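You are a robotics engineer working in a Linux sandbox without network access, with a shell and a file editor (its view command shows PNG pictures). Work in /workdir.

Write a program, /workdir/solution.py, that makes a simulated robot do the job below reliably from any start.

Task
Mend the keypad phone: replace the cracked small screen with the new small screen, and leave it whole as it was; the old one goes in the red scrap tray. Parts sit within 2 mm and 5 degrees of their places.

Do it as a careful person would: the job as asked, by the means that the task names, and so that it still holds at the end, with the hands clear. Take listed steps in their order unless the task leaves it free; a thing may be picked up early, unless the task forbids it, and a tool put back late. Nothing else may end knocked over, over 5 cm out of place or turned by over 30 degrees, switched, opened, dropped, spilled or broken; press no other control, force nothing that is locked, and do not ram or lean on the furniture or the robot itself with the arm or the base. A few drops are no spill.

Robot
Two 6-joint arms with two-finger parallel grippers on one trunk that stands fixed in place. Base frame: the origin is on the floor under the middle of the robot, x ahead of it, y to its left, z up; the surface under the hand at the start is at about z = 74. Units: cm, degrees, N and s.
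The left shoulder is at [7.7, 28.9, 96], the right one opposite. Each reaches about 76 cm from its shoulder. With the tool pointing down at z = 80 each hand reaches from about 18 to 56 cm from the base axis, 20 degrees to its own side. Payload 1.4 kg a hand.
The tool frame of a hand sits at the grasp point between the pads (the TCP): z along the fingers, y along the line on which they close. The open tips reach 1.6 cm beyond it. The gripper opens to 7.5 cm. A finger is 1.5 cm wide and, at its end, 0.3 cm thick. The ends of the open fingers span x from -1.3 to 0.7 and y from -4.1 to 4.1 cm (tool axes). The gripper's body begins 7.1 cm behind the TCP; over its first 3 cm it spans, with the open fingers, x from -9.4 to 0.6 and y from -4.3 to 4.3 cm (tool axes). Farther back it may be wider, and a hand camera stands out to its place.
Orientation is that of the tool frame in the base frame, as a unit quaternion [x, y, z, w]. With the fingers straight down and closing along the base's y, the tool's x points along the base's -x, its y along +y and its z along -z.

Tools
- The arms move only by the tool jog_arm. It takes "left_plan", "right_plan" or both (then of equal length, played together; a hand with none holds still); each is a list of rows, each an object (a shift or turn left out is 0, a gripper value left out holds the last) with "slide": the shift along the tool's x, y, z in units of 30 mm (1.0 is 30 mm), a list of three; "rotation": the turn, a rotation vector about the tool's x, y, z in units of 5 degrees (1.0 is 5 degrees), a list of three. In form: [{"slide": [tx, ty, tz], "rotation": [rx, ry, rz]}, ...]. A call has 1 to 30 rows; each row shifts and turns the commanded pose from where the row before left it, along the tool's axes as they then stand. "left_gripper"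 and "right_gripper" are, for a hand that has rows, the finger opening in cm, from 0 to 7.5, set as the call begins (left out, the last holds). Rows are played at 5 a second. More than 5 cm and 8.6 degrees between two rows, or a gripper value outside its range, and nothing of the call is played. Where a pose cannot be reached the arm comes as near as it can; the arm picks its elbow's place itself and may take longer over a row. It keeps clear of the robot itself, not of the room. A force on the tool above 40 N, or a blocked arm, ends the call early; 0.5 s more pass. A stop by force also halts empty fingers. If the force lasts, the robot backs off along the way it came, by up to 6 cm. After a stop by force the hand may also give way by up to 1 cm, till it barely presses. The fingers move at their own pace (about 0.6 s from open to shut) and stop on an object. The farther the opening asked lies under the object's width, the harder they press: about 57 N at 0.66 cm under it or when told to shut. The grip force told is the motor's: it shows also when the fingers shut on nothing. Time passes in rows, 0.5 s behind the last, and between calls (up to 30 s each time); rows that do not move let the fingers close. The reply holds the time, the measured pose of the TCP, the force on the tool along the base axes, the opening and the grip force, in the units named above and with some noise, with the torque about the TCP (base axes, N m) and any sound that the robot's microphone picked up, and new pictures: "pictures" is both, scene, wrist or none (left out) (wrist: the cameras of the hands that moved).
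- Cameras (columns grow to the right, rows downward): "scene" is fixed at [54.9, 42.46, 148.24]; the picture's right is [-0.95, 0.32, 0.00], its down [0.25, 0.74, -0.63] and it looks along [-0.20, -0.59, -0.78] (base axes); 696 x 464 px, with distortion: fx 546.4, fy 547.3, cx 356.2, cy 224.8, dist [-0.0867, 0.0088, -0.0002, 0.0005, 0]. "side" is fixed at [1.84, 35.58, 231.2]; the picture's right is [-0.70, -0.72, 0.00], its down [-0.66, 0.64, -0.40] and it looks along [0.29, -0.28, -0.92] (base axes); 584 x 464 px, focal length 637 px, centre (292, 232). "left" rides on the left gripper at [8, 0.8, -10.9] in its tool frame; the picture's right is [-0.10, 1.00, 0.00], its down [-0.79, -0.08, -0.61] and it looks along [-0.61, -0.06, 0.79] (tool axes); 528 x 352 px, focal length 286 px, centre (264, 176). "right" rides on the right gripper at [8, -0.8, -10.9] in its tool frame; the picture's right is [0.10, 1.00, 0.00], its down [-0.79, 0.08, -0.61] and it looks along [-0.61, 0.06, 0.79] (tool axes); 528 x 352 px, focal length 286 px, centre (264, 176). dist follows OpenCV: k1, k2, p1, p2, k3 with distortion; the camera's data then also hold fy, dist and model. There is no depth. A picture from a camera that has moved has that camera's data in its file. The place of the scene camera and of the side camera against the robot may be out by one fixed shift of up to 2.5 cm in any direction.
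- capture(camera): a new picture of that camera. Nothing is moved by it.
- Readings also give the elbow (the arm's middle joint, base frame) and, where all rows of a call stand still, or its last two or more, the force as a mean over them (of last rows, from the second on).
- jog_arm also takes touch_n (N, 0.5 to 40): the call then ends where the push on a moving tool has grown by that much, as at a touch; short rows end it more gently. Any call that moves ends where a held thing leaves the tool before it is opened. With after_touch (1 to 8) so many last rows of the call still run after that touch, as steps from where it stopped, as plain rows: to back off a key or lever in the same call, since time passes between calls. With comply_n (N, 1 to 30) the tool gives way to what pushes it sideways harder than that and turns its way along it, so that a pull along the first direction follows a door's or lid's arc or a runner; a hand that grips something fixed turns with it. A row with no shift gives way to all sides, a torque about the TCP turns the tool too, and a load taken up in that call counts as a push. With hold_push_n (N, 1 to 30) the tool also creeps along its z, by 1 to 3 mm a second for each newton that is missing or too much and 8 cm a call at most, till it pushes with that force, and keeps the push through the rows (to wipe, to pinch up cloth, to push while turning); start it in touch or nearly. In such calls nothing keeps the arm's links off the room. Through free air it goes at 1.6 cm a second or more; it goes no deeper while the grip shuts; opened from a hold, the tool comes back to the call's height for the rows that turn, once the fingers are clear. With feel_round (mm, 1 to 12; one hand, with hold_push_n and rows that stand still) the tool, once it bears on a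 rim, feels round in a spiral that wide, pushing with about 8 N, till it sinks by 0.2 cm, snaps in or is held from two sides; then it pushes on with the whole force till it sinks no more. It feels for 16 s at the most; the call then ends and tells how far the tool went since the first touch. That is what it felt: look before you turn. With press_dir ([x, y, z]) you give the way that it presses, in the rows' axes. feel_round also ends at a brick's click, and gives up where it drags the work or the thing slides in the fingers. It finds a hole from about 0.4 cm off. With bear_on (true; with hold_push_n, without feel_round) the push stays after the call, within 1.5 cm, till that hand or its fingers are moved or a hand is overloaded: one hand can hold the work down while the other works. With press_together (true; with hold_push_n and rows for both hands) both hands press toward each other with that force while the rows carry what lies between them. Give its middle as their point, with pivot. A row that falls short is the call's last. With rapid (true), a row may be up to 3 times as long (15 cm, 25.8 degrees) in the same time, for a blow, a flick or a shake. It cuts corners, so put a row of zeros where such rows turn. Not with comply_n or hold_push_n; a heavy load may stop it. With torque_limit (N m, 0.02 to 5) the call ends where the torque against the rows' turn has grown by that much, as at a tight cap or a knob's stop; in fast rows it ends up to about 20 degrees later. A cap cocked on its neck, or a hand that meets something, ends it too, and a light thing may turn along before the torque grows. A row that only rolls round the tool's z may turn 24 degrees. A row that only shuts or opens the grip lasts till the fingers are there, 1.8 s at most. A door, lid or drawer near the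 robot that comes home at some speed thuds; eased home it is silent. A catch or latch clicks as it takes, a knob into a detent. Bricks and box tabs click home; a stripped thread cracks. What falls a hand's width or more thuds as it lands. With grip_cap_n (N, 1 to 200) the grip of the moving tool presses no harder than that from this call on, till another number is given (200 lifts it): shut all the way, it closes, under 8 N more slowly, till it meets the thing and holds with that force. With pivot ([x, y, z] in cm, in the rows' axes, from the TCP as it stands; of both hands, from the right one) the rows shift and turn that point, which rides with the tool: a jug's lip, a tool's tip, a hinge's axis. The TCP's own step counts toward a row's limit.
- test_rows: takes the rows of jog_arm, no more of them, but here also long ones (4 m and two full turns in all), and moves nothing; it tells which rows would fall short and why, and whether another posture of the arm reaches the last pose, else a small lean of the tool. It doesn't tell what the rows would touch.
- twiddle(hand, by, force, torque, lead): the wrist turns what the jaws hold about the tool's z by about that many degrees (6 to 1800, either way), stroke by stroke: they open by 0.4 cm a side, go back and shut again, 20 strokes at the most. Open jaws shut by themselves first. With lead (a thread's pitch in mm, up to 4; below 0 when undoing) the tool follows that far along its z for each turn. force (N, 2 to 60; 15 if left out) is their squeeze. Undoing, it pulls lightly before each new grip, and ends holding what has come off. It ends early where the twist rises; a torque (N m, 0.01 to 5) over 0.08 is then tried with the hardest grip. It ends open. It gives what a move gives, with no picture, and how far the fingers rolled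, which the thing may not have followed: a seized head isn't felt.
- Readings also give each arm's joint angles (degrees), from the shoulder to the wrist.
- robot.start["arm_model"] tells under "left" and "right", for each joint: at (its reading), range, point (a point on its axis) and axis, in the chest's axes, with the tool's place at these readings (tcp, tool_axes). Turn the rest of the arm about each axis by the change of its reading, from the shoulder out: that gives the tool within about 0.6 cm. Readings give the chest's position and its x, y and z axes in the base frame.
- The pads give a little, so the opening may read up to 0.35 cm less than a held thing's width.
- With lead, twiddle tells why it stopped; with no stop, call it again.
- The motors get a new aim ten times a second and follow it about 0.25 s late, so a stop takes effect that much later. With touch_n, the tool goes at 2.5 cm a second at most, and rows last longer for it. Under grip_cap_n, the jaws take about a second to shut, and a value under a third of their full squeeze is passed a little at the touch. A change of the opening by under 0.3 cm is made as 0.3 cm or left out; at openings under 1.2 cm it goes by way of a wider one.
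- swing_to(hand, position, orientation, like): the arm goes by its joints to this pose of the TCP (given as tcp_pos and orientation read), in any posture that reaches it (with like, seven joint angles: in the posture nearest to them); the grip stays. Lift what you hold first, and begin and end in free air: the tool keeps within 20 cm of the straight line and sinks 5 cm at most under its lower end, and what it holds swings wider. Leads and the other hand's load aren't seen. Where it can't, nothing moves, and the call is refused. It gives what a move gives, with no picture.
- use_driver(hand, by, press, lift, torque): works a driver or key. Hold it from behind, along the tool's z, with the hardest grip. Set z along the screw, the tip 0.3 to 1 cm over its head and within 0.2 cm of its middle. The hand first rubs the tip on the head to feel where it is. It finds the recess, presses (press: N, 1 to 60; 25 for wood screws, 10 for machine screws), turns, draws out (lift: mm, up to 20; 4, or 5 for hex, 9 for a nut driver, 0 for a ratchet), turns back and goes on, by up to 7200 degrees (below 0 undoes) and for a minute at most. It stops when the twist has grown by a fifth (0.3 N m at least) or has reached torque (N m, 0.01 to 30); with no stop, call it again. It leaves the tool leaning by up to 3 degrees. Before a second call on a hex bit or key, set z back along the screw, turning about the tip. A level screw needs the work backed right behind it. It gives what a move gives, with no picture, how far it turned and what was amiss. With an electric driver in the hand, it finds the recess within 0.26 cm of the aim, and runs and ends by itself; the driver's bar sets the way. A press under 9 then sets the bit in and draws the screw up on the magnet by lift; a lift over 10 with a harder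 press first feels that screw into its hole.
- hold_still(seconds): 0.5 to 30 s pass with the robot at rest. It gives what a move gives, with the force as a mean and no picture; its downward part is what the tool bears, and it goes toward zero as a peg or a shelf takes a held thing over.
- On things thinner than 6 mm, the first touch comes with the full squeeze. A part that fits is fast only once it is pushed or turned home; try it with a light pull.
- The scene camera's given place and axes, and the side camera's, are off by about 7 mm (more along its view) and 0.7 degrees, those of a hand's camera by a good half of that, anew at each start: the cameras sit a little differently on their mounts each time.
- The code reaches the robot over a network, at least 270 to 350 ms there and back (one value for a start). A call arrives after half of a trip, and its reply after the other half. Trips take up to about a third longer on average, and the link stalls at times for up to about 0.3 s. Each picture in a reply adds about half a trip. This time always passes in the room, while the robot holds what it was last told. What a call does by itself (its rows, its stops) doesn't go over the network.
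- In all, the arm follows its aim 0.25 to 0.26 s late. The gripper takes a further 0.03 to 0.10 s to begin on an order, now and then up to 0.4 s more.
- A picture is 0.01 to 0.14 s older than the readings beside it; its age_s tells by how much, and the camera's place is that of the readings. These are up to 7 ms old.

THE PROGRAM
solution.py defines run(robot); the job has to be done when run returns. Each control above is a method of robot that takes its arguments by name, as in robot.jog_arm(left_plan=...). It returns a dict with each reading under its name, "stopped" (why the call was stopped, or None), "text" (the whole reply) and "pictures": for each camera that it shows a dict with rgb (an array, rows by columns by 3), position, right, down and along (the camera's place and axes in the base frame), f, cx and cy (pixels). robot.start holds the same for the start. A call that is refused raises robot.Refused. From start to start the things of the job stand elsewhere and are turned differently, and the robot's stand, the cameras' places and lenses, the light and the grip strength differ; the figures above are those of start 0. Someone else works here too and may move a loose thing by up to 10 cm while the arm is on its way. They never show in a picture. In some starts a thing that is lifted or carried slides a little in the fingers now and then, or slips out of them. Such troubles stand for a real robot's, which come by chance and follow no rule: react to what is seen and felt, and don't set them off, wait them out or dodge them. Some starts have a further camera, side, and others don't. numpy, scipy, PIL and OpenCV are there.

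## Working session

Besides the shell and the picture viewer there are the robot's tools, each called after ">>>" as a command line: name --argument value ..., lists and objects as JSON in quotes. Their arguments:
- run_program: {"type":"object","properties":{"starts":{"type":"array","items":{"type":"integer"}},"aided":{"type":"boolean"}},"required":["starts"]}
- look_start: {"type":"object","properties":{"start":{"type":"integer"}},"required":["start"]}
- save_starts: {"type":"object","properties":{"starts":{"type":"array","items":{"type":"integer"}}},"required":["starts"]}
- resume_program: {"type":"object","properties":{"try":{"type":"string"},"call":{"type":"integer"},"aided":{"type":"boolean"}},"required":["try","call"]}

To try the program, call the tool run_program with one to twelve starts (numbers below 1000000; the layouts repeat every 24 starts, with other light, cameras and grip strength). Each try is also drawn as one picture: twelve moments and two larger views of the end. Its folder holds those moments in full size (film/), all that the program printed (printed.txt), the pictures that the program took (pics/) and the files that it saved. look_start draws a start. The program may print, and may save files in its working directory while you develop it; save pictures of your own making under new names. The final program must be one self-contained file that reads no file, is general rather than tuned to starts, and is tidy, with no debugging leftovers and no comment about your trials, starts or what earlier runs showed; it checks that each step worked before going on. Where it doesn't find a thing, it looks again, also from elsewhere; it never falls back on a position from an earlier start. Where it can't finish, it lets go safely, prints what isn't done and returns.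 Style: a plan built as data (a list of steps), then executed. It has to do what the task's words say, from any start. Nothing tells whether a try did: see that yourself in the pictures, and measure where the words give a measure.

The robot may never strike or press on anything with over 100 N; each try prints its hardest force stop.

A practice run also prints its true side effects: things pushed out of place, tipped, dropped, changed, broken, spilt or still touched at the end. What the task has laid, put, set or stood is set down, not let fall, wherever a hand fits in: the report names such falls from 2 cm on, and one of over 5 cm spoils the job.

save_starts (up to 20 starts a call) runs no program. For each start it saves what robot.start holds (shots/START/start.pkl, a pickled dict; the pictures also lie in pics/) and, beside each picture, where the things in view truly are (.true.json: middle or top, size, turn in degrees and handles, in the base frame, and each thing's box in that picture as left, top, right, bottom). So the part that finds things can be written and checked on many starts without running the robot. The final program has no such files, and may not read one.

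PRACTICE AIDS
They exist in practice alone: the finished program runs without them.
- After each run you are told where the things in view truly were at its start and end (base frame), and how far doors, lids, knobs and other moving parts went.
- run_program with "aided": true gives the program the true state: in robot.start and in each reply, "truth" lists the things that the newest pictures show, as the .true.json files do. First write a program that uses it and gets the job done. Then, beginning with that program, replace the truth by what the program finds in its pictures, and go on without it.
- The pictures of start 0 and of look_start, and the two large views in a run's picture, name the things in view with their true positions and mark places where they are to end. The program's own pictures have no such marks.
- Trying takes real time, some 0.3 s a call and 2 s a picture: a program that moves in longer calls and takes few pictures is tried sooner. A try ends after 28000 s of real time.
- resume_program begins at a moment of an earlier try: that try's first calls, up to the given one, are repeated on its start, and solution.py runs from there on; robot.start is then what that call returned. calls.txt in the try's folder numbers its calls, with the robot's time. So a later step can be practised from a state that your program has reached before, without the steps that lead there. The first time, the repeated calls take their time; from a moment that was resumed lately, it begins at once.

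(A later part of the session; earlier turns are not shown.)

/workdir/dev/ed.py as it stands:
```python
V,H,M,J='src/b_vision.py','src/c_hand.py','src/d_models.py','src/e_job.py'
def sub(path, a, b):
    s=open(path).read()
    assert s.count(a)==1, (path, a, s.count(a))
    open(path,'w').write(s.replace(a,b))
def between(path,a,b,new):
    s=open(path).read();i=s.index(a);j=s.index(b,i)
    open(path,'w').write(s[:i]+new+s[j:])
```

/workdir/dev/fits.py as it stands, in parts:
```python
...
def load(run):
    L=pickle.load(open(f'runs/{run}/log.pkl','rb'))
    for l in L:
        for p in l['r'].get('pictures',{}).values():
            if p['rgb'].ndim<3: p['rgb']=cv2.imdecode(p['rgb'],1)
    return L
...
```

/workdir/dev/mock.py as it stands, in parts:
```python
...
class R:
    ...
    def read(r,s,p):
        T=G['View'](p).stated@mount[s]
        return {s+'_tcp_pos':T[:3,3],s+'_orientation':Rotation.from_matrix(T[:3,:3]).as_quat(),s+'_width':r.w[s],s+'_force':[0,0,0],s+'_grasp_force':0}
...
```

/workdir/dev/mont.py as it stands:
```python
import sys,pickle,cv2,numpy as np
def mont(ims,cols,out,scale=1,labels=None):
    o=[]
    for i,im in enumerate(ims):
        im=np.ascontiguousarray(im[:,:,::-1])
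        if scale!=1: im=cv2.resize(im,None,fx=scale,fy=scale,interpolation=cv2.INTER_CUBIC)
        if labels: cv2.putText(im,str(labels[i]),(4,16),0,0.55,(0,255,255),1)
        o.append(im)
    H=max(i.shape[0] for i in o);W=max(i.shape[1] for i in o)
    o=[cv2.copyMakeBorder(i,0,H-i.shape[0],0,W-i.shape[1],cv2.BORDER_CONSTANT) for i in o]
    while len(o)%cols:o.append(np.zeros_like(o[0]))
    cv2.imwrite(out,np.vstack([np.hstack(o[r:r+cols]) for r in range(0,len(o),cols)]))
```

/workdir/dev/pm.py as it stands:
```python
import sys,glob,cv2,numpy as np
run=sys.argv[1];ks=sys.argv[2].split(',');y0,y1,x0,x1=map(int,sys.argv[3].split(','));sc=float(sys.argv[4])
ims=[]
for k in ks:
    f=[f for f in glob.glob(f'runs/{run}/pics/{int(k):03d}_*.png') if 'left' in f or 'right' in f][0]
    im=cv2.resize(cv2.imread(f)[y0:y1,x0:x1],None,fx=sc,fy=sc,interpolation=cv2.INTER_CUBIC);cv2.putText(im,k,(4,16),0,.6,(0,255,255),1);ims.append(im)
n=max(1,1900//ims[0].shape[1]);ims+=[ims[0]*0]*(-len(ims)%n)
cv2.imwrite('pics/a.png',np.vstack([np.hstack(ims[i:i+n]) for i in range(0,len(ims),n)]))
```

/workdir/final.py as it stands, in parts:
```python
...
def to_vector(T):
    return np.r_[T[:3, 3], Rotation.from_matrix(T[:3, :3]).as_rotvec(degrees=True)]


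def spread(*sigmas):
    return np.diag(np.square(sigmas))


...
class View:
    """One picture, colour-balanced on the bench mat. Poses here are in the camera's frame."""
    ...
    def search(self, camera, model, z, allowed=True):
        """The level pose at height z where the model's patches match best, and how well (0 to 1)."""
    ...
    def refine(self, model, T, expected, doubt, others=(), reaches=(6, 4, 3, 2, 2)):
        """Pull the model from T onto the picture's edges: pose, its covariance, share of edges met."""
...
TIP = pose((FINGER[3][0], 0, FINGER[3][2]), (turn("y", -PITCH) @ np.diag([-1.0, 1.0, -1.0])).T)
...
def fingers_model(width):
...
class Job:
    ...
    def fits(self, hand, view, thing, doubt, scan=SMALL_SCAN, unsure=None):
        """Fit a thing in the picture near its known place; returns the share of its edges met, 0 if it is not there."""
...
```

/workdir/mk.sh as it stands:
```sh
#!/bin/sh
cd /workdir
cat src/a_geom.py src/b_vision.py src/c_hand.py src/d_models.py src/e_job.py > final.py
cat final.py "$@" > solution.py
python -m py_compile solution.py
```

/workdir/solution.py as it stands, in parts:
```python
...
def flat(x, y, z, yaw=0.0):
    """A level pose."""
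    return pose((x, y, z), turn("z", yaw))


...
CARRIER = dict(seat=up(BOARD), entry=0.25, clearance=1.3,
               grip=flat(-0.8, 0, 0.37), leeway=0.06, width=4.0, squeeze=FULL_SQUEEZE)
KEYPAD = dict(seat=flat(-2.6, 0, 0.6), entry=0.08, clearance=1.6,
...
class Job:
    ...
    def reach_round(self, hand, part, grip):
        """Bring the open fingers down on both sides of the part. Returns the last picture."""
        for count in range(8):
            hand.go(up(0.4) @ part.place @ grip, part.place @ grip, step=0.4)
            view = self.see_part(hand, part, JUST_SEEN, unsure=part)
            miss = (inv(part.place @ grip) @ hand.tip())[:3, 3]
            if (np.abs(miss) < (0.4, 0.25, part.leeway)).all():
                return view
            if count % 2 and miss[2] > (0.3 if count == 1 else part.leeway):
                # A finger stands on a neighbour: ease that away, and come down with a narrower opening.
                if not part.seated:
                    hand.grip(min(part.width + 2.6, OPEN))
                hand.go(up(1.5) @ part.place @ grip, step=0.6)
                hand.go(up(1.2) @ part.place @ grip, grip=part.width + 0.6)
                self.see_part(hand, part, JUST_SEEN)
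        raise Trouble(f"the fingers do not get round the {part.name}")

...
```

```bash
cd /workdir; sed -n '1,2p' runs/055_start266/trace.txt; sed -n '/== pick right cover/,/== set_down right cracked/p' runs/055_start266/trace.txt | grep -E "tip/|grip|held|== pick" | cut -c1-130 | head -32; cat > /tmp/cal.py <<'E'
import sys,json,glob
sys.argv=sys.argv[:1]
exec(open('dev/fits.py').read().split("if __name__")[0])
np.set_printoptions(precision=3,suppress=True,linewidth=160)
GOOD_FIT=.55
L=load('055_start266')
st=pickle.load(open('shots/2/start.pkl','rb'))
ims=[]
for run in ('054_start266','055_start266'):
    d=json.load(open(f'runs/{run}/pics/000_right.json')); d=d.get('camera',d)
    rgb=cv2.imread(f'runs/{run}/pics/000_right.png')[...,::-1]
    print({k:d[k] for k in list(d)[:12]})
    ims.append(rgb)
print(np.abs(ims[0].astype(int)-ims[1]).mean())
print(to_vector(L[0]['st']['right']['mount']))
E
python /tmp/cal.py 2>&1 | cut -c1-400
```

```text
#0 calibrate left 0.93
#0 calibrate right 0.93
#22 == pick right cover 
#24 see phone 0.94  at [51.28 -4.78 74.08  0.01 -0.    0.21] tip/cover [-0.12  0.04  3.44] 
#26 see phone 0.92  tip/cover [ 0.04 -0.02  1.22] 
#28 see phone 0.96  tip/cover [-0.05 -0.05  0.07] 
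#29 grip 4.68 40.6
#31 held cover 0.93  [ 0.   -0.   -0.02  0.07 -0.07  0.18] w 4.68 true [51.0, -6.0, 78.6] 0.0 0
#33 held cover 0.91  [ 0.02 -0.01 -0.02  0.06 -0.11  0.24] w 4.68 true [35.6, -14.5, 76.3] 0.0 0
#35 held cover 0.93  [ 0.04 -0.   -0.03  0.05  0.08  0.2 ] w 4.68 true [35.6, -14.6, 74.5] 0.0 0
#42 == pick right carrier 
#44 see phone 0.88  at [51.26 -4.81 74.08  0.01 -0.    0.28] tip/carrier [ 0.   -0.1   3.67] 
#46 see phone 0.88  tip/carrier [0.08 0.02 1.3 ] 
#48 see phone 0.89  tip/carrier [-0.09 -0.02 -0.03] 
#49 grip 3.96 58.8
#51 held carrier 0.89  [-0.02 -0.01 -0.04 -0.01  0.43  0.22] w 3.96 true [51.0, -6.0, 77.9] 0.0 0
#53 held carrier 1.00  [-0.01 -0.01 -0.04  0.03  0.33  0.13] w 3.96 true [34.3, -7.3, 75.8] 0.0 0
#55 held carrier 0.99  [-0.02 -0.01 -0.04  0.06  0.41  0.11] w 3.96 true [34.2, -7.4, 74.4] 0.0 0
#60 == pick right cracked screen 
#62 see phone 0.95  at [51.36 -4.96 74.08  0.01 -0.01 -0.  ] tip/cracked screen [-0.16  0.19  3.67] 
#64 see phone 0.95  tip/cracked screen [ 0.09 -0.04  1.36] 
#66 see phone 0.82  tip/cracked screen [ 0.06 -0.06  0.16] 
#68 see phone 0.79  tip/cracked screen [ 0.05 -0.06  0.15] 
#70 see phone 0.79  tip/cracked screen [ 0.05 -0.06  0.14] 
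#72 see phone 0.79  tip/cracked screen [ 0.06 -0.06  0.14] 
#80 grip 3.1 31.1
#82 held cracked screen 1.00  [-0.01 -0.   -0.09 -0.13 -0.28 -0.25] w 3.1 true [53.6, -6.0, 77.4] 0.0 0
#84 held cracked screen 0.97  [ 0.   -0.   -0.1  -0.15 -0.42 -0.22] w 3.1 true [50.5, -19.8, 77.7] 13.0 0
#187 == pick right cover 
#196 grip 4.68 41.1
#198 held cover 0.95  [-0.05 -0.01 -0.01 -0.05 -0.18 -0.03] w 4.68 true [35.5, -14.6, 76.2] 0.0 0
#200 held cover 0.87  [-0.06 -0.01 -0.01 -0.04  0.02 -0.05] w 4.68 true [49.8, -11.3, 78.8] 0.0 0
#202 held cover 0.93  [-0.07 -0.   -0.   -0.06 -0.25 -0.07] w 4.68 true [50.9, -6.2, 78.8] 0.0 0
#204 held cover 0.85  [-0.08 -0.   -0.01 -0.04 -0.17 -0.02] w 4.68 true [50.9, -5.9, 77.8] 0.0 0
{'position': [25.53, -21.76, 106.85], 'right': [-0.0993, 0.9951, 0.0051], 'down': [0.7855, 0.0753, 0.6142], 'along': [0.6108, 0.065, -0.7891], 'f': 285.8, 'cx': 264.0, 'cy': 176.0, 'age_s': 0.039}
{'position': [25.53, -21.76, 106.85], 'right': [-0.0993, 0.9951, 0.0051], 'down': [0.7855, 0.0753, 0.6142], 'along': [0.6108, 0.065, -0.7891], 'f': 285.8, 'cx': 264.0, 'cy': 176.0, 'age_s': 0.039}
0.0
[  7.55   -1.23  -11.127 -30.572 -27.657  81.149]
```

```bash
cd /workdir; sed -n '/^#64 /,/^#80 /p' runs/055_start266/trace.txt | cut -c1-110; python - <<'E'
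import pickle,numpy as np
L=pickle.load(open('/workdir/runs/055_start266/log.pkl','rb'))
for k in (63,65,67,69,71,73,74,76,78,79,80):
    l=L[k-1]; r=l['r']; print(k,l['call'],r.get('right_tcp_pos'),r.get('right_force'),r.get('right_width'),l['st']['right']['command'][2,3].round(2),l['st']['right']['errors'].round(2))
E
python dev/fits.py 055_start266:64+68+79 0,200,130,400 2
```

```text
#64 see phone 0.95  tip/cracked screen [ 0.09 -0.04  1.36] 
#66 see phone 0.82  tip/cracked screen [ 0.06 -0.06  0.16] 
#68 see phone 0.79  tip/cracked screen [ 0.05 -0.06  0.15] 
#70 see phone 0.79  tip/cracked screen [ 0.05 -0.06  0.14] 
#72 see phone 0.79  tip/cracked screen [ 0.06 -0.06  0.14] 
#75 see phone 0.95  
#77 see phone 0.82  
#79 see phone 0.79  
#80 grip 3.1 31.1
63 jog_arm [53.42, -5.52, 80.08] [0.5, 0.3, 1.3] 4.14 79.96 [ 0.29 -0.45  1.12  2.29  1.06 -0.77  1.36  1.29  0.06]
65 jog_arm [53.38, -5.45, 78.85] [-3.5, -1.6, 1.4] 4.14 78.71 [ 0.32 -0.56  1.24  2.27  1.03 -0.71  1.39  1.28  0.06]
67 jog_arm [53.37, -5.44, 78.85] [-0.4, 1.1, 2.8] 4.14 78.7 [ 0.16 -0.57  1.25  2.21  0.93 -0.8   1.34  1.31  0.06]
69 jog_arm [53.36, -5.43, 78.84] [0.9, 0.1, 4.3] 4.14 78.7 [ 0.14 -0.58  1.27  2.21  0.91 -0.78  1.35  1.31  0.07]
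71 jog_arm [53.32, -5.37, 78.85] [1.1, 0.3, 5.6] 4.14 78.69 [ 0.15 -0.59  1.27  2.24  0.89 -0.73  1.36  1.29  0.07]
73 jog_arm [53.2, -5.35, 79.76] [-0.8, -1.1, -0.9] 4.14 80.22 [ 0.07 -0.57  1.25  2.24  0.88 -0.75  1.36  1.29  0.06]
74 jog_arm [53.24, -5.24, 79.89] [-0.9, -1.3, -0.1] 3.64 79.91 [ 0.07 -0.57  1.25  2.24  0.88 -0.75  1.36  1.29  0.06]
76 jog_arm [53.23, -5.23, 78.86] [0.2, 0.0, 1.0] 3.64 78.73 [-0.01 -0.56  1.32  2.19  0.88 -0.69  1.39  1.3   0.08]
78 jog_arm [53.29, -5.36, 78.84] [0.5, -0.3, 3.3] 3.64 78.72 [ 0.01 -0.56  1.27  2.2   0.86 -0.7   1.38  1.3   0.07]
79 capture None None None 78.77 [ 0.01 -0.56  1.27  2.2   0.86 -0.7   1.38  1.3   0.07]
80 jog_arm [53.27, -5.35, 78.82] [-0.2, -0.1, 1.5] 3.1 78.77 [ 0.16 -0.57  1.29  2.2   0.86 -0.69  1.38  1.3   0.07]
```

View /workdir/pics/a.png

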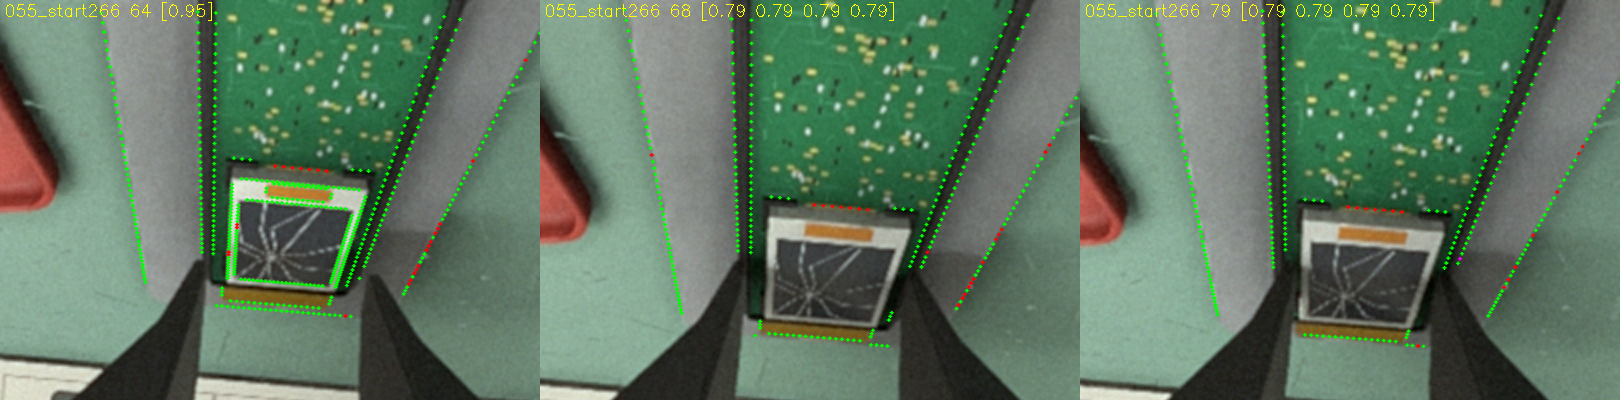

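```bash
cd /workdir; cat > dev/calcheck.py <<'E'
import sys,glob
sys.argv=sys.argv[:1]
exec(open('dev/fits.py').read().split("if __name__")[0])
from multiprocessing import Pool
cv2.setNumThreads(1)
np.set_printoptions(precision=2,suppress=True,linewidth=170)
def one(run):
    L=pickle.load(open(f'runs/{run}/log.pkl','rb')); tr=open(f'runs/{run}/trace.txt').read().split('\n')
    a=[t for t in tr if 'tip/cracked screen' in t]
    if not a: return None
    z=[float(t.split('tip/cracked screen [')[1].split(']')[0].split()[2]) for t in a]
    ks=[int(t.split()[0][1:]) for t in a]
    side=L[ks[0]-1]['kw']['camera']
    low=[(round(zz,2),round(L[k-2]['r'][side+'_force'][2],1)) for zz,k in zip(z,ks) if zz<.6]
    # refit the fingers in all pictures with empty fingers; offset of the tip frame against the calibrated one
    out={}
    for k,l in enumerate(L,1):
        if l['call']!='capture' or l['kw']['camera']!=side: continue
        st=l['st'][side]; w=st['width']
        key=7.5 if w>7.3 else 1.5 if 1.2<w<1.7 else None
        if key is None: continue
        p=dict(l['r']['pictures'][side]); p['rgb']=cv2.imdecode(p['rgb'],1)
        v=View(p); T0=inv(st['mount'])
        T,_,s=v.refine(fingers_model(w),T0,T0,spread(.5,.5,.5,.01,.01,.01),reaches=(3,2,2))
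        out.setdefault(key,[]).append(np.r_[(inv(T0@TIP)@T@TIP)[:3,3],s])
    return run,side,low,{k:np.median(v,0) for k,v in out.items()}
if __name__=='__main__':
    runs=[p.split('/')[1] for p in sorted(glob.glob('runs/0[45]*/log.pkl'))][-60:]
    with Pool(2) as p: R=[r for r in p.map(one,runs) if r]
    pickle.dump(R,open('/tmp/cal.pkl','wb'))
    Z=np.array([np.r_[r[3][7.5][:3],r[3][1.5][:3]] for r in R if len(r[3])==2]); print('mean',Z.mean(0),'sd',Z.std(0),len(Z))
    print('first z pct',np.percentile([r[2][0][0] for r in R],[0,10,50,90,100]))
    for r in R:
        if len(r[2])>1 or abs(r[3][7.5][2])>.09: print(r[0],r[1],r[2][:5],r[3])
E
OMP_NUM_THREADS=1 python dev/calcheck.py | cut -c1-230
```

```text
mean [-0.    0.    0.01 -0.12 -0.    0.09] sd [0.01 0.   0.01 0.05 0.01 0.03] 60
first z pct [0.06 0.08 0.1  0.16 0.3 ]
043_start4 left [(0.15, 0.2), (0.16, 0.5), (0.14, 1.6), (0.14, 5.7)] {7.5: array([ 0.  , -0.  ,  0.01,  0.96]), 1.5: array([-0.09, -0.  ,  0.09,  0.91])}
043_start5 left [(0.17, 0.8), (0.09, 3.3)] {7.5: array([-0.  ,  0.  ,  0.01,  0.99]), 1.5: array([-0.15, -0.01,  0.13,  0.92])}
044_start4 left [(0.15, 2.2), (0.13, 4.1), (0.13, 6.9), (0.13, 6.5)] {7.5: array([-0.  , -0.  ,  0.01,  0.98]), 1.5: array([-0.17, -0.  ,  0.14,  0.88])}
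044_start6 left [(0.16, -0.1), (0.13, 0.2), (0.12, 0.9)] {7.5: array([0.01, 0.  , 0.  , 0.99]), 1.5: array([-0.15,  0.01,  0.11,  0.97])}
045_start8 right [(0.14, 0.5), (0.12, 3.4)] {7.5: array([-0.02, -0.  ,  0.01,  0.96]), 1.5: array([-0.18,  0.  ,  0.13,  0.88])}
046_start21 left [(0.23, 0.5), (0.08, 4.3)] {7.5: array([0., 0., 0., 1.]), 1.5: array([-0.12, -0.  ,  0.08,  0.91])}
046_start22 right [(0.13, 1.0), (0.09, 3.4)] {7.5: array([-0.  ,  0.  ,  0.  ,  0.99]), 1.5: array([-0.1 , -0.  ,  0.08,  0.91])}
046_start23 left [(0.14, 0.5), (0.13, 3.1)] {7.5: array([-0.01,  0.  ,  0.03,  0.97]), 1.5: array([-0.21,  0.01,  0.16,  0.83])}
047_start16 left [(0.17, -0.2), (0.12, 1.4)] {7.5: array([-0.01,  0.  ,  0.02,  0.97]), 1.5: array([-0.13,  0.02,  0.1 ,  0.95])}
047_start19 left [(0.15, 0.9), (0.12, 1.8)] {7.5: array([-0.01, -0.  ,  0.03,  0.97]), 1.5: array([-0.11,  0.  ,  0.09,  0.97])}
047_start20 right [(0.15, 0.0), (0.09, 2.7)] {7.5: array([-0.01,  0.  ,  0.02,  0.99]), 1.5: array([-0.14,  0.  ,  0.12,  0.93])}
048_start7 left [(0.3, 0.7), (0.1, 2.2)] {7.5: array([-0.  ,  0.  ,  0.01,  0.95]), 1.5: array([-0.11,  0.01,  0.09,  0.96])}
051_start254 left [(0.2, 0.8), (0.1, 0.6)] {7.5: array([-0.  , -0.  ,  0.01,  0.97]), 1.5: array([-0.07, -0.01,  0.06,  0.86])}
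055_start266 right [(0.16, 1.4), (0.15, 2.8), (0.14, 4.3), (0.14, 5.6)] {7.5: array([ 0.01,  0.  , -0.01,  0.98]), 1.5: array([-0.08, -0.02,  0.06,  0.8 ])}
```

```bash
cd /workdir; python - <<'E'
import glob,re,numpy as np
rows=[]
for f in sorted(glob.glob('runs/0[345]*/trace.txt')):
    t=open(f).read()
    if int(f[5:8])<32: continue
    m=re.search(r'== pick \w+ carrier \n(.*?)held carrier (\S+)[^\n]*',t,re.S)
    s=re.findall(r'tip/cracked screen \[\s*\S+\s+\S+\s+([^\s\]]+)',t)
    if not m or not s: continue
    g=re.findall(r'tip/carrier \[\s*\S+\s+\S+\s+([^\s\]]+)[^\n]*\n#\d+ grip (\S+)',m[1])
    if g: rows.append((f[5:-10],float(g[0][0]),float(g[0][1]),len(g),float(s[-1]),float(m[2])))
A=np.array([r[1:] for r in rows]); print(len(A),'z',np.percentile(A[:,0],[0,10,50,90,100]),'w',np.percentile(A[:,1],[0,10,50,90,100]))
print('regrips',[r for r in rows if r[3]>1][:12]); print('low share',[r for r in rows if r[5]<.75][:10])
E
python dev/pm.py 054_start266 501,506,508,520,540,545,547,567,572,574,596,601 0,200,150,380 1.3
```

```text
112 z [-0.05 -0.03  0.02  0.05  0.06] w [3.94 3.94 3.95 3.96 4.32]
regrips [('040_start241', -0.03, 4.32, 2, 0.1, 0.89), ('048_start18', -0.02, 4.31, 2, 0.1, 0.93)]
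low share [('032_start118', 0.04, 3.95, 1, 0.1, 0.38), ('032_start137', 0.04, 3.95, 1, 0.14, 0.73), ('032_start144', 0.02, 3.94, 1, 0.08, 0.5), ('032_start189', 0.04, 3.94, 1, 0.1, 0.71)]
```

View /workdir/pics/a.png

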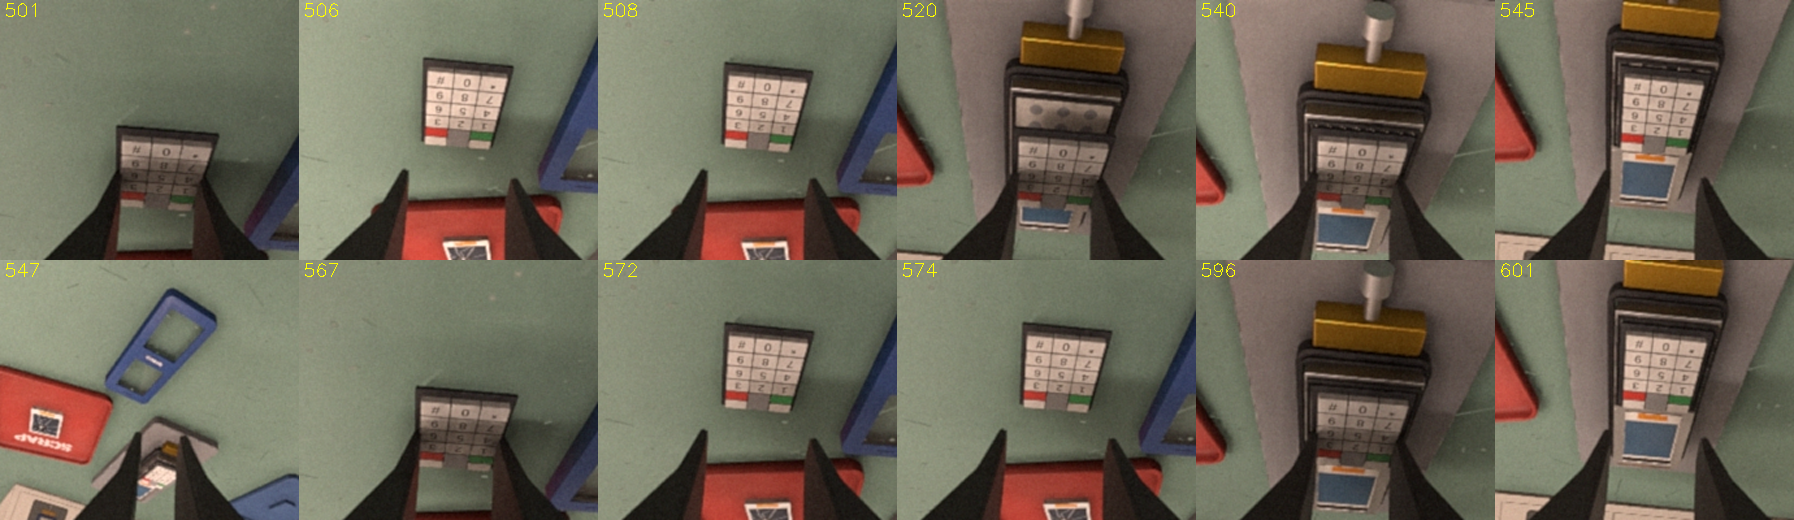

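```bash
cd /workdir; python - <<'E'
exec(open('dev/ed.py').read())
sub(J,"grip=flat(-0.8, 0, 0.37), leeway=0.06,","grip=flat(-0.8, 0, 0.385), leeway=0.05,")
sub(J,"""            if (np.abs(miss) < (0.4, 0.25, part.leeway)).all():
                return view
            if count % 2 and miss[2] > (0.3 if count == 1 else part.leeway):
""","""            leeway = part.leeway * (1 + 0.12 * count)  # the phone's rim may keep the fingertips a little high
            if (np.abs(miss) < (0.4, 0.25, leeway)).all():
                return view
            if count % 2 and miss[2] > (0.3 if count == 1 else leeway):
""")
E
./mk.sh; awk 'length>120' solution.py; ./mk.sh dev/spy.py
```

```text
(no output)
```

>>> run_program --starts '[266,276,277,278,279,280]'

```text
start 266: the program ran to its end; ended at 317 s after 201 calls; force stops 0; side effects: none; picture: runs/056_start266/film.png
truly, at the start (base frame, cm): new small screen middle [48.9, 16.2, 75.3], turned -94.0 degrees; steel carrier middle [51.0, -6.0, 76.9], turned -90.0 degrees; keypad middle [48.4, -6.0, 77.4], turned -90.0 degrees; keypad phone body middle [51.0, -6.0, 76.3], turned -90.0 degrees; blue phone cover middle [51.0, -6.0, 77.0], turned -90.0 degrees; cracked small screen middle [53.6, -6.0, 76.8], turned -90.0 degrees; red scrap tray top [50.2, -19.8, 74.4], turned -78.0 degrees; red scrap tray middle [50.2, -19.8, 74.5], turned -78.0 degrees; phone clamp middle [51.0, -6.0, 75.2], turned -90.0 degrees; blue parts tray middle [48.9, 16.2, 74.5], turned -94.0 degrees
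truly, at the end (base frame, cm): new small screen middle [53.6, -6.0, 76.8], turned -90.0 degrees; steel carrier middle [51.0, -6.0, 76.9], turned -90.0 degrees; keypad middle [48.4, -6.0, 77.4], turned -90.0 degrees; keypad phone body middle [51.0, -6.0, 76.3], turned -90.0 degrees; blue phone cover middle [51.0, -6.0, 77.0], turned -90.0 degrees; cracked small screen middle [50.5, -19.7, 74.6], turned -77.0 degrees; red scrap tray top [50.2, -19.8, 74.4], turned -78.0 degrees; red scrap tray middle [50.2, -19.8, 74.5], turned -78.0 degrees; blue parts tray middle [48.9, 16.2, 74.5], turned -94.0 degrees; phone clamp middle [51.0, -6.0, 75.2], turned -90.0 degrees
The phone is mended.

start 276: the program ran to its end; ended at 274 s after 190 calls; force stops 0; side effects: none; picture: runs/056_start276/film.png
truly, at the start (base frame, cm): new small screen middle [49.9, 27.5, 75.3], turned -94.0 degrees; steel carrier middle [51.0, 14.0, 76.9], turned -90.0 degrees; keypad middle [48.4, 14.0, 77.4], turned -90.0 degrees; keypad phone body middle [51.0, 14.0, 76.3], turned -90.0 degrees; blue phone cover middle [51.0, 14.0, 77.0], turned -90.0 degrees; cracked small screen middle [53.6, 14.0, 76.8], turned -90.0 degrees; red scrap tray top [45.8, -1.9, 74.4], turned -120.0 degrees; red scrap tray middle [45.8, -1.9, 74.5], turned -120.0 degrees; blue parts tray middle [49.9, 27.5, 74.5], turned -94.0 degrees; phone clamp middle [51.0, 14.0, 75.2], turned -90.0 degrees
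truly, at the end (base frame, cm): new small screen middle [53.6, 14.0, 76.8], turned -90.0 degrees; steel carrier middle [51.0, 14.0, 76.9], turned -90.0 degrees; keypad middle [48.4, 14.0, 77.4], turned -90.0 degrees; keypad phone body middle [51.0, 14.0, 76.3], turned -90.0 degrees; blue phone cover middle [51.0, 14.0, 77.0], turned -90.0 degrees; cracked small screen middle [45.8, -1.9, 74.6], turned -131.0 degrees; red scrap tray top [45.8, -1.9, 74.4], turned -120.0 degrees; blue parts tray middle [50.0, 27.5, 74.5], turned -94.0 degrees; phone clamp middle [51.0, 14.0, 75.2], turned -90.0 degrees; red scrap tray middle [45.8, -1.9, 74.5], turned -120.0 degrees
The phone is mended.

start 277: the program ran to its end; ended at 337 s after 229 calls; force stops 0; side effects: none; picture: runs/056_start277/film.png
truly, at the start (base frame, cm): new small screen middle [51.3, 19.2, 75.3], turned -65.0 degrees; steel carrier middle [51.0, -6.0, 76.9], turned -90.0 degrees; keypad middle [48.4, -6.0, 77.4], turned -90.0 degrees; keypad phone body middle [51.0, -6.0, 76.3], turned -90.0 degrees; blue phone cover middle [51.0, -6.0, 77.0], turned -90.0 degrees; cracked small screen middle [53.6, -6.0, 76.8], turned -90.0 degrees; red scrap tray top [49.8, -26.9, 74.4], turned -109.0 degrees; blue parts tray middle [51.3, 19.2, 74.5], turned -65.0 degrees; red scrap tray middle [49.8, -26.9, 74.5], turned -109.0 degrees; phone clamp middle [51.0, -6.0, 75.2], turned -90.0 degrees
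truly, at the end (base frame, cm): new small screen middle [53.6, -6.0, 76.8], turned -90.0 degrees; steel carrier middle [51.0, -6.0, 76.9], turned -90.0 degrees; keypad middle [48.4, -6.0, 77.4], turned -90.0 degrees; keypad phone body middle [51.0, -6.0, 76.3], turned -90.0 degrees; blue phone cover middle [51.0, -6.0, 77.0], turned -90.0 degrees; cracked small screen middle [49.7, -27.0, 74.6], turned -86.0 degrees; red scrap tray top [49.8, -26.9, 74.4], turned -109.0 degrees; red scrap tray middle [49.8, -26.9, 74.5], turned -109.0 degrees; blue parts tray middle [51.3, 19.2, 74.5], turned -65.0 degrees; phone clamp middle [51.0, -6.0, 75.2], turned -90.0 degrees
The phone is mended.

start 278: the program ran to its end; ended at 356 s after 245 calls; force stops 0; side effects: none; picture: runs/056_start278/film.png
truly, at the start (base frame, cm): new small screen middle [47.6, 28.7, 75.3], turned -79.0 degrees; steel carrier middle [51.0, 4.0, 76.9], turned -90.0 degrees; keypad middle [48.4, 4.0, 77.4], turned -90.0 degrees; keypad phone body middle [51.0, 4.0, 76.3], turned -90.0 degrees; blue phone cover middle [51.0, 4.0, 77.0], turned -90.0 degrees; cracked small screen middle [53.6, 4.0, 76.8], turned -90.0 degrees; red scrap tray top [52.4, -13.2, 74.4], turned -82.0 degrees; red scrap tray middle [52.4, -13.2, 74.5], turned -82.0 degrees; phone clamp middle [51.0, 4.0, 75.2], turned -90.0 degrees; blue parts tray middle [47.6, 28.7, 74.5], turned -79.0 degrees; keypad phone leaflet middle [74.0, 0.4, 87.3], turned -92.0 degrees
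truly, at the end (base frame, cm): new small screen middle [53.6, 4.0, 76.8], turned -90.0 degrees; steel carrier middle [51.0, 4.0, 76.9], turned -90.0 degrees; keypad middle [48.4, 4.0, 77.4], turned -90.0 degrees; keypad phone body middle [51.0, 4.0, 76.3], turned -90.0 degrees; blue phone cover middle [51.0, 4.0, 77.0], turned -90.0 degrees; cracked small screen middle [52.6, -13.4, 74.6], turned -73.0 degrees; red scrap tray top [52.5, -13.3, 74.4], turned -82.0 degrees; blue parts tray middle [47.6, 28.7, 74.5], turned -79.0 degrees; red scrap tray middle [52.5, -13.3, 74.5], turned -82.0 degrees; phone clamp middle [51.0, 4.0, 75.2], turned -90.0 degrees
put the cracked screen in the scrap tray: the cracked screen is not where it was
The phone is mended.

start 279: the program ran to its end; ended at 349 s after 219 calls; force stops 0; side effects: none; picture: runs/056_start279/film.png
truly, at the start (base frame, cm): new small screen middle [50.4, 33.0, 75.3], turned -94.0 degrees; steel carrier middle [56.0, 14.0, 76.9], turned -90.0 degrees; keypad middle [53.4, 14.0, 77.4], turned -90.0 degrees; keypad phone body middle [56.0, 14.0, 76.3], turned -90.0 degrees; blue phone cover middle [56.0, 14.0, 77.0], turned -90.0 degrees; cracked small screen middle [58.6, 14.0, 76.8], turned -90.0 degrees; red scrap tray top [51.2, -8.2, 74.4], turned -73.0 degrees; blue parts tray middle [50.4, 33.0, 74.5], turned -94.0 degrees; red scrap tray middle [51.2, -8.2, 74.5], turned -73.0 degrees; phone clamp middle [56.0, 14.0, 75.2], turned -90.0 degrees
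truly, at the end (base frame, cm): new small screen middle [58.6, 14.0, 76.8], turned -90.0 degrees; steel carrier middle [56.0, 14.0, 76.9], turned -90.0 degrees; keypad middle [53.4, 14.0, 77.4], turned -90.0 degrees; keypad phone body middle [56.0, 14.0, 76.3], turned -90.0 degrees; blue phone cover middle [56.0, 14.0, 77.0], turned -90.0 degrees; cracked small screen middle [51.2, -8.2, 74.6], turned -66.0 degrees; red scrap tray top [51.2, -8.2, 74.4], turned -73.0 degrees; blue parts tray middle [50.4, 33.0, 74.5], turned -94.0 degrees; red scrap tray middle [51.2, -8.2, 74.5], turned -73.0 degrees; phone clamp middle [56.0, 14.0, 75.2], turned -90.0 degrees
The phone is mended.

start 280: the program ran to its end; ended at 386 s after 255 calls; force stops 0; side effects: none; picture: runs/056_start280/film.png
truly, at the start (base frame, cm): new small screen middle [56.2, 22.8, 75.3], turned -76.0 degrees; steel carrier middle [51.0, 4.0, 76.9], turned -90.0 degrees; keypad middle [48.4, 4.0, 77.4], turned -90.0 degrees; keypad phone body middle [51.0, 4.0, 76.3], turned -90.0 degrees; blue phone cover middle [51.0, 4.0, 77.0], turned -90.0 degrees; cracked small screen middle [53.6, 4.0, 76.8], turned -90.0 degrees; red scrap tray top [48.7, -14.0, 74.4], turned -79.0 degrees; phone clamp middle [51.0, 4.0, 75.2], turned -90.0 degrees; blue parts tray middle [56.2, 22.8, 74.5], turned -76.0 degrees; red scrap tray middle [48.7, -14.0, 74.5], turned -79.0 degrees
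truly, at the end (base frame, cm): new small screen middle [53.6, 4.0, 76.8], turned -90.0 degrees; steel carrier middle [51.0, 4.0, 76.9], turned -90.0 degrees; keypad middle [48.4, 4.0, 77.4], turned -90.0 degrees; keypad phone body middle [51.0, 4.0, 76.3], turned -90.0 degrees; blue phone cover middle [51.0, 4.0, 77.0], turned -90.0 degrees; cracked small screen middle [48.7, -14.0, 74.6], turned -70.0 degrees; red scrap tray top [48.7, -14.0, 74.4], turned -79.0 degrees; red scrap tray middle [48.7, -14.0, 74.5], turned -79.0 degrees; blue parts tray middle [56.2, 22.8, 74.5], turned -76.0 degrees; phone clamp middle [51.0, 4.0, 75.2], turned -90.0 degrees
put the cover back: the cover is not where it was
The phone is mended.
```

```bash
cd /workdir; for r in runs/056_*; do echo "$r carrier: $(grep -oP 'tip/carrier \[\s*\S+\s+\S+\s+\K[^\s\]]+' $r/trace.txt | awk '$1<0.6' | tr '\n' ' ') screen: $(grep -oP 'tip/cracked screen \[\s*\S+\s+\S+\s+\K[^\s\]]+' $r/trace.txt | awk '$1<0.6' | tr '\n' ' ') grips: $(grep -oP ' grip \K\S+' $r/trace.txt | tr '\n' ' ')"; done; ./mk.sh; cmp final.py solution.py && echo clean; md5sum solution.py; cp solution.py final_v057.py; cp -r src src_v057
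```

```text
runs/056_start266 carrier: 0.01  screen: 0.18 0.14  grips: 4.68 3.96 3.1 3.1 3.1 3.96 4.68 0.0 
runs/056_start276 carrier: -0.08 0.01  screen: 0.1  grips: 4.67 3.94 3.08 3.09 3.94 4.67 0.0 
runs/056_start277 carrier: 0.11 0.04  screen: 0.11  grips: 4.67 3.95 3.08 3.1 3.1 3.97 4.67 0.0 
runs/056_start278 carrier: -0.11 0.01  screen: 0.09  grips: 4.69 3.94 3.09 3.09 3.09 3.09 3.94 4.69 0.0 
runs/056_start279 carrier: 0.05 0.1 0.  screen: 0.08  grips: 4.68 3.96 3.08 3.09 3.08 3.94 4.68 0.06 
runs/056_start280 carrier: 0.02  screen: 0.19 0.09  grips: 4.69 3.94 3.09 3.08 3.08 3.94 4.71 4.69 0.0 
clean
356d8fbbbb60525b8153c8328a93a596  solution.py
```

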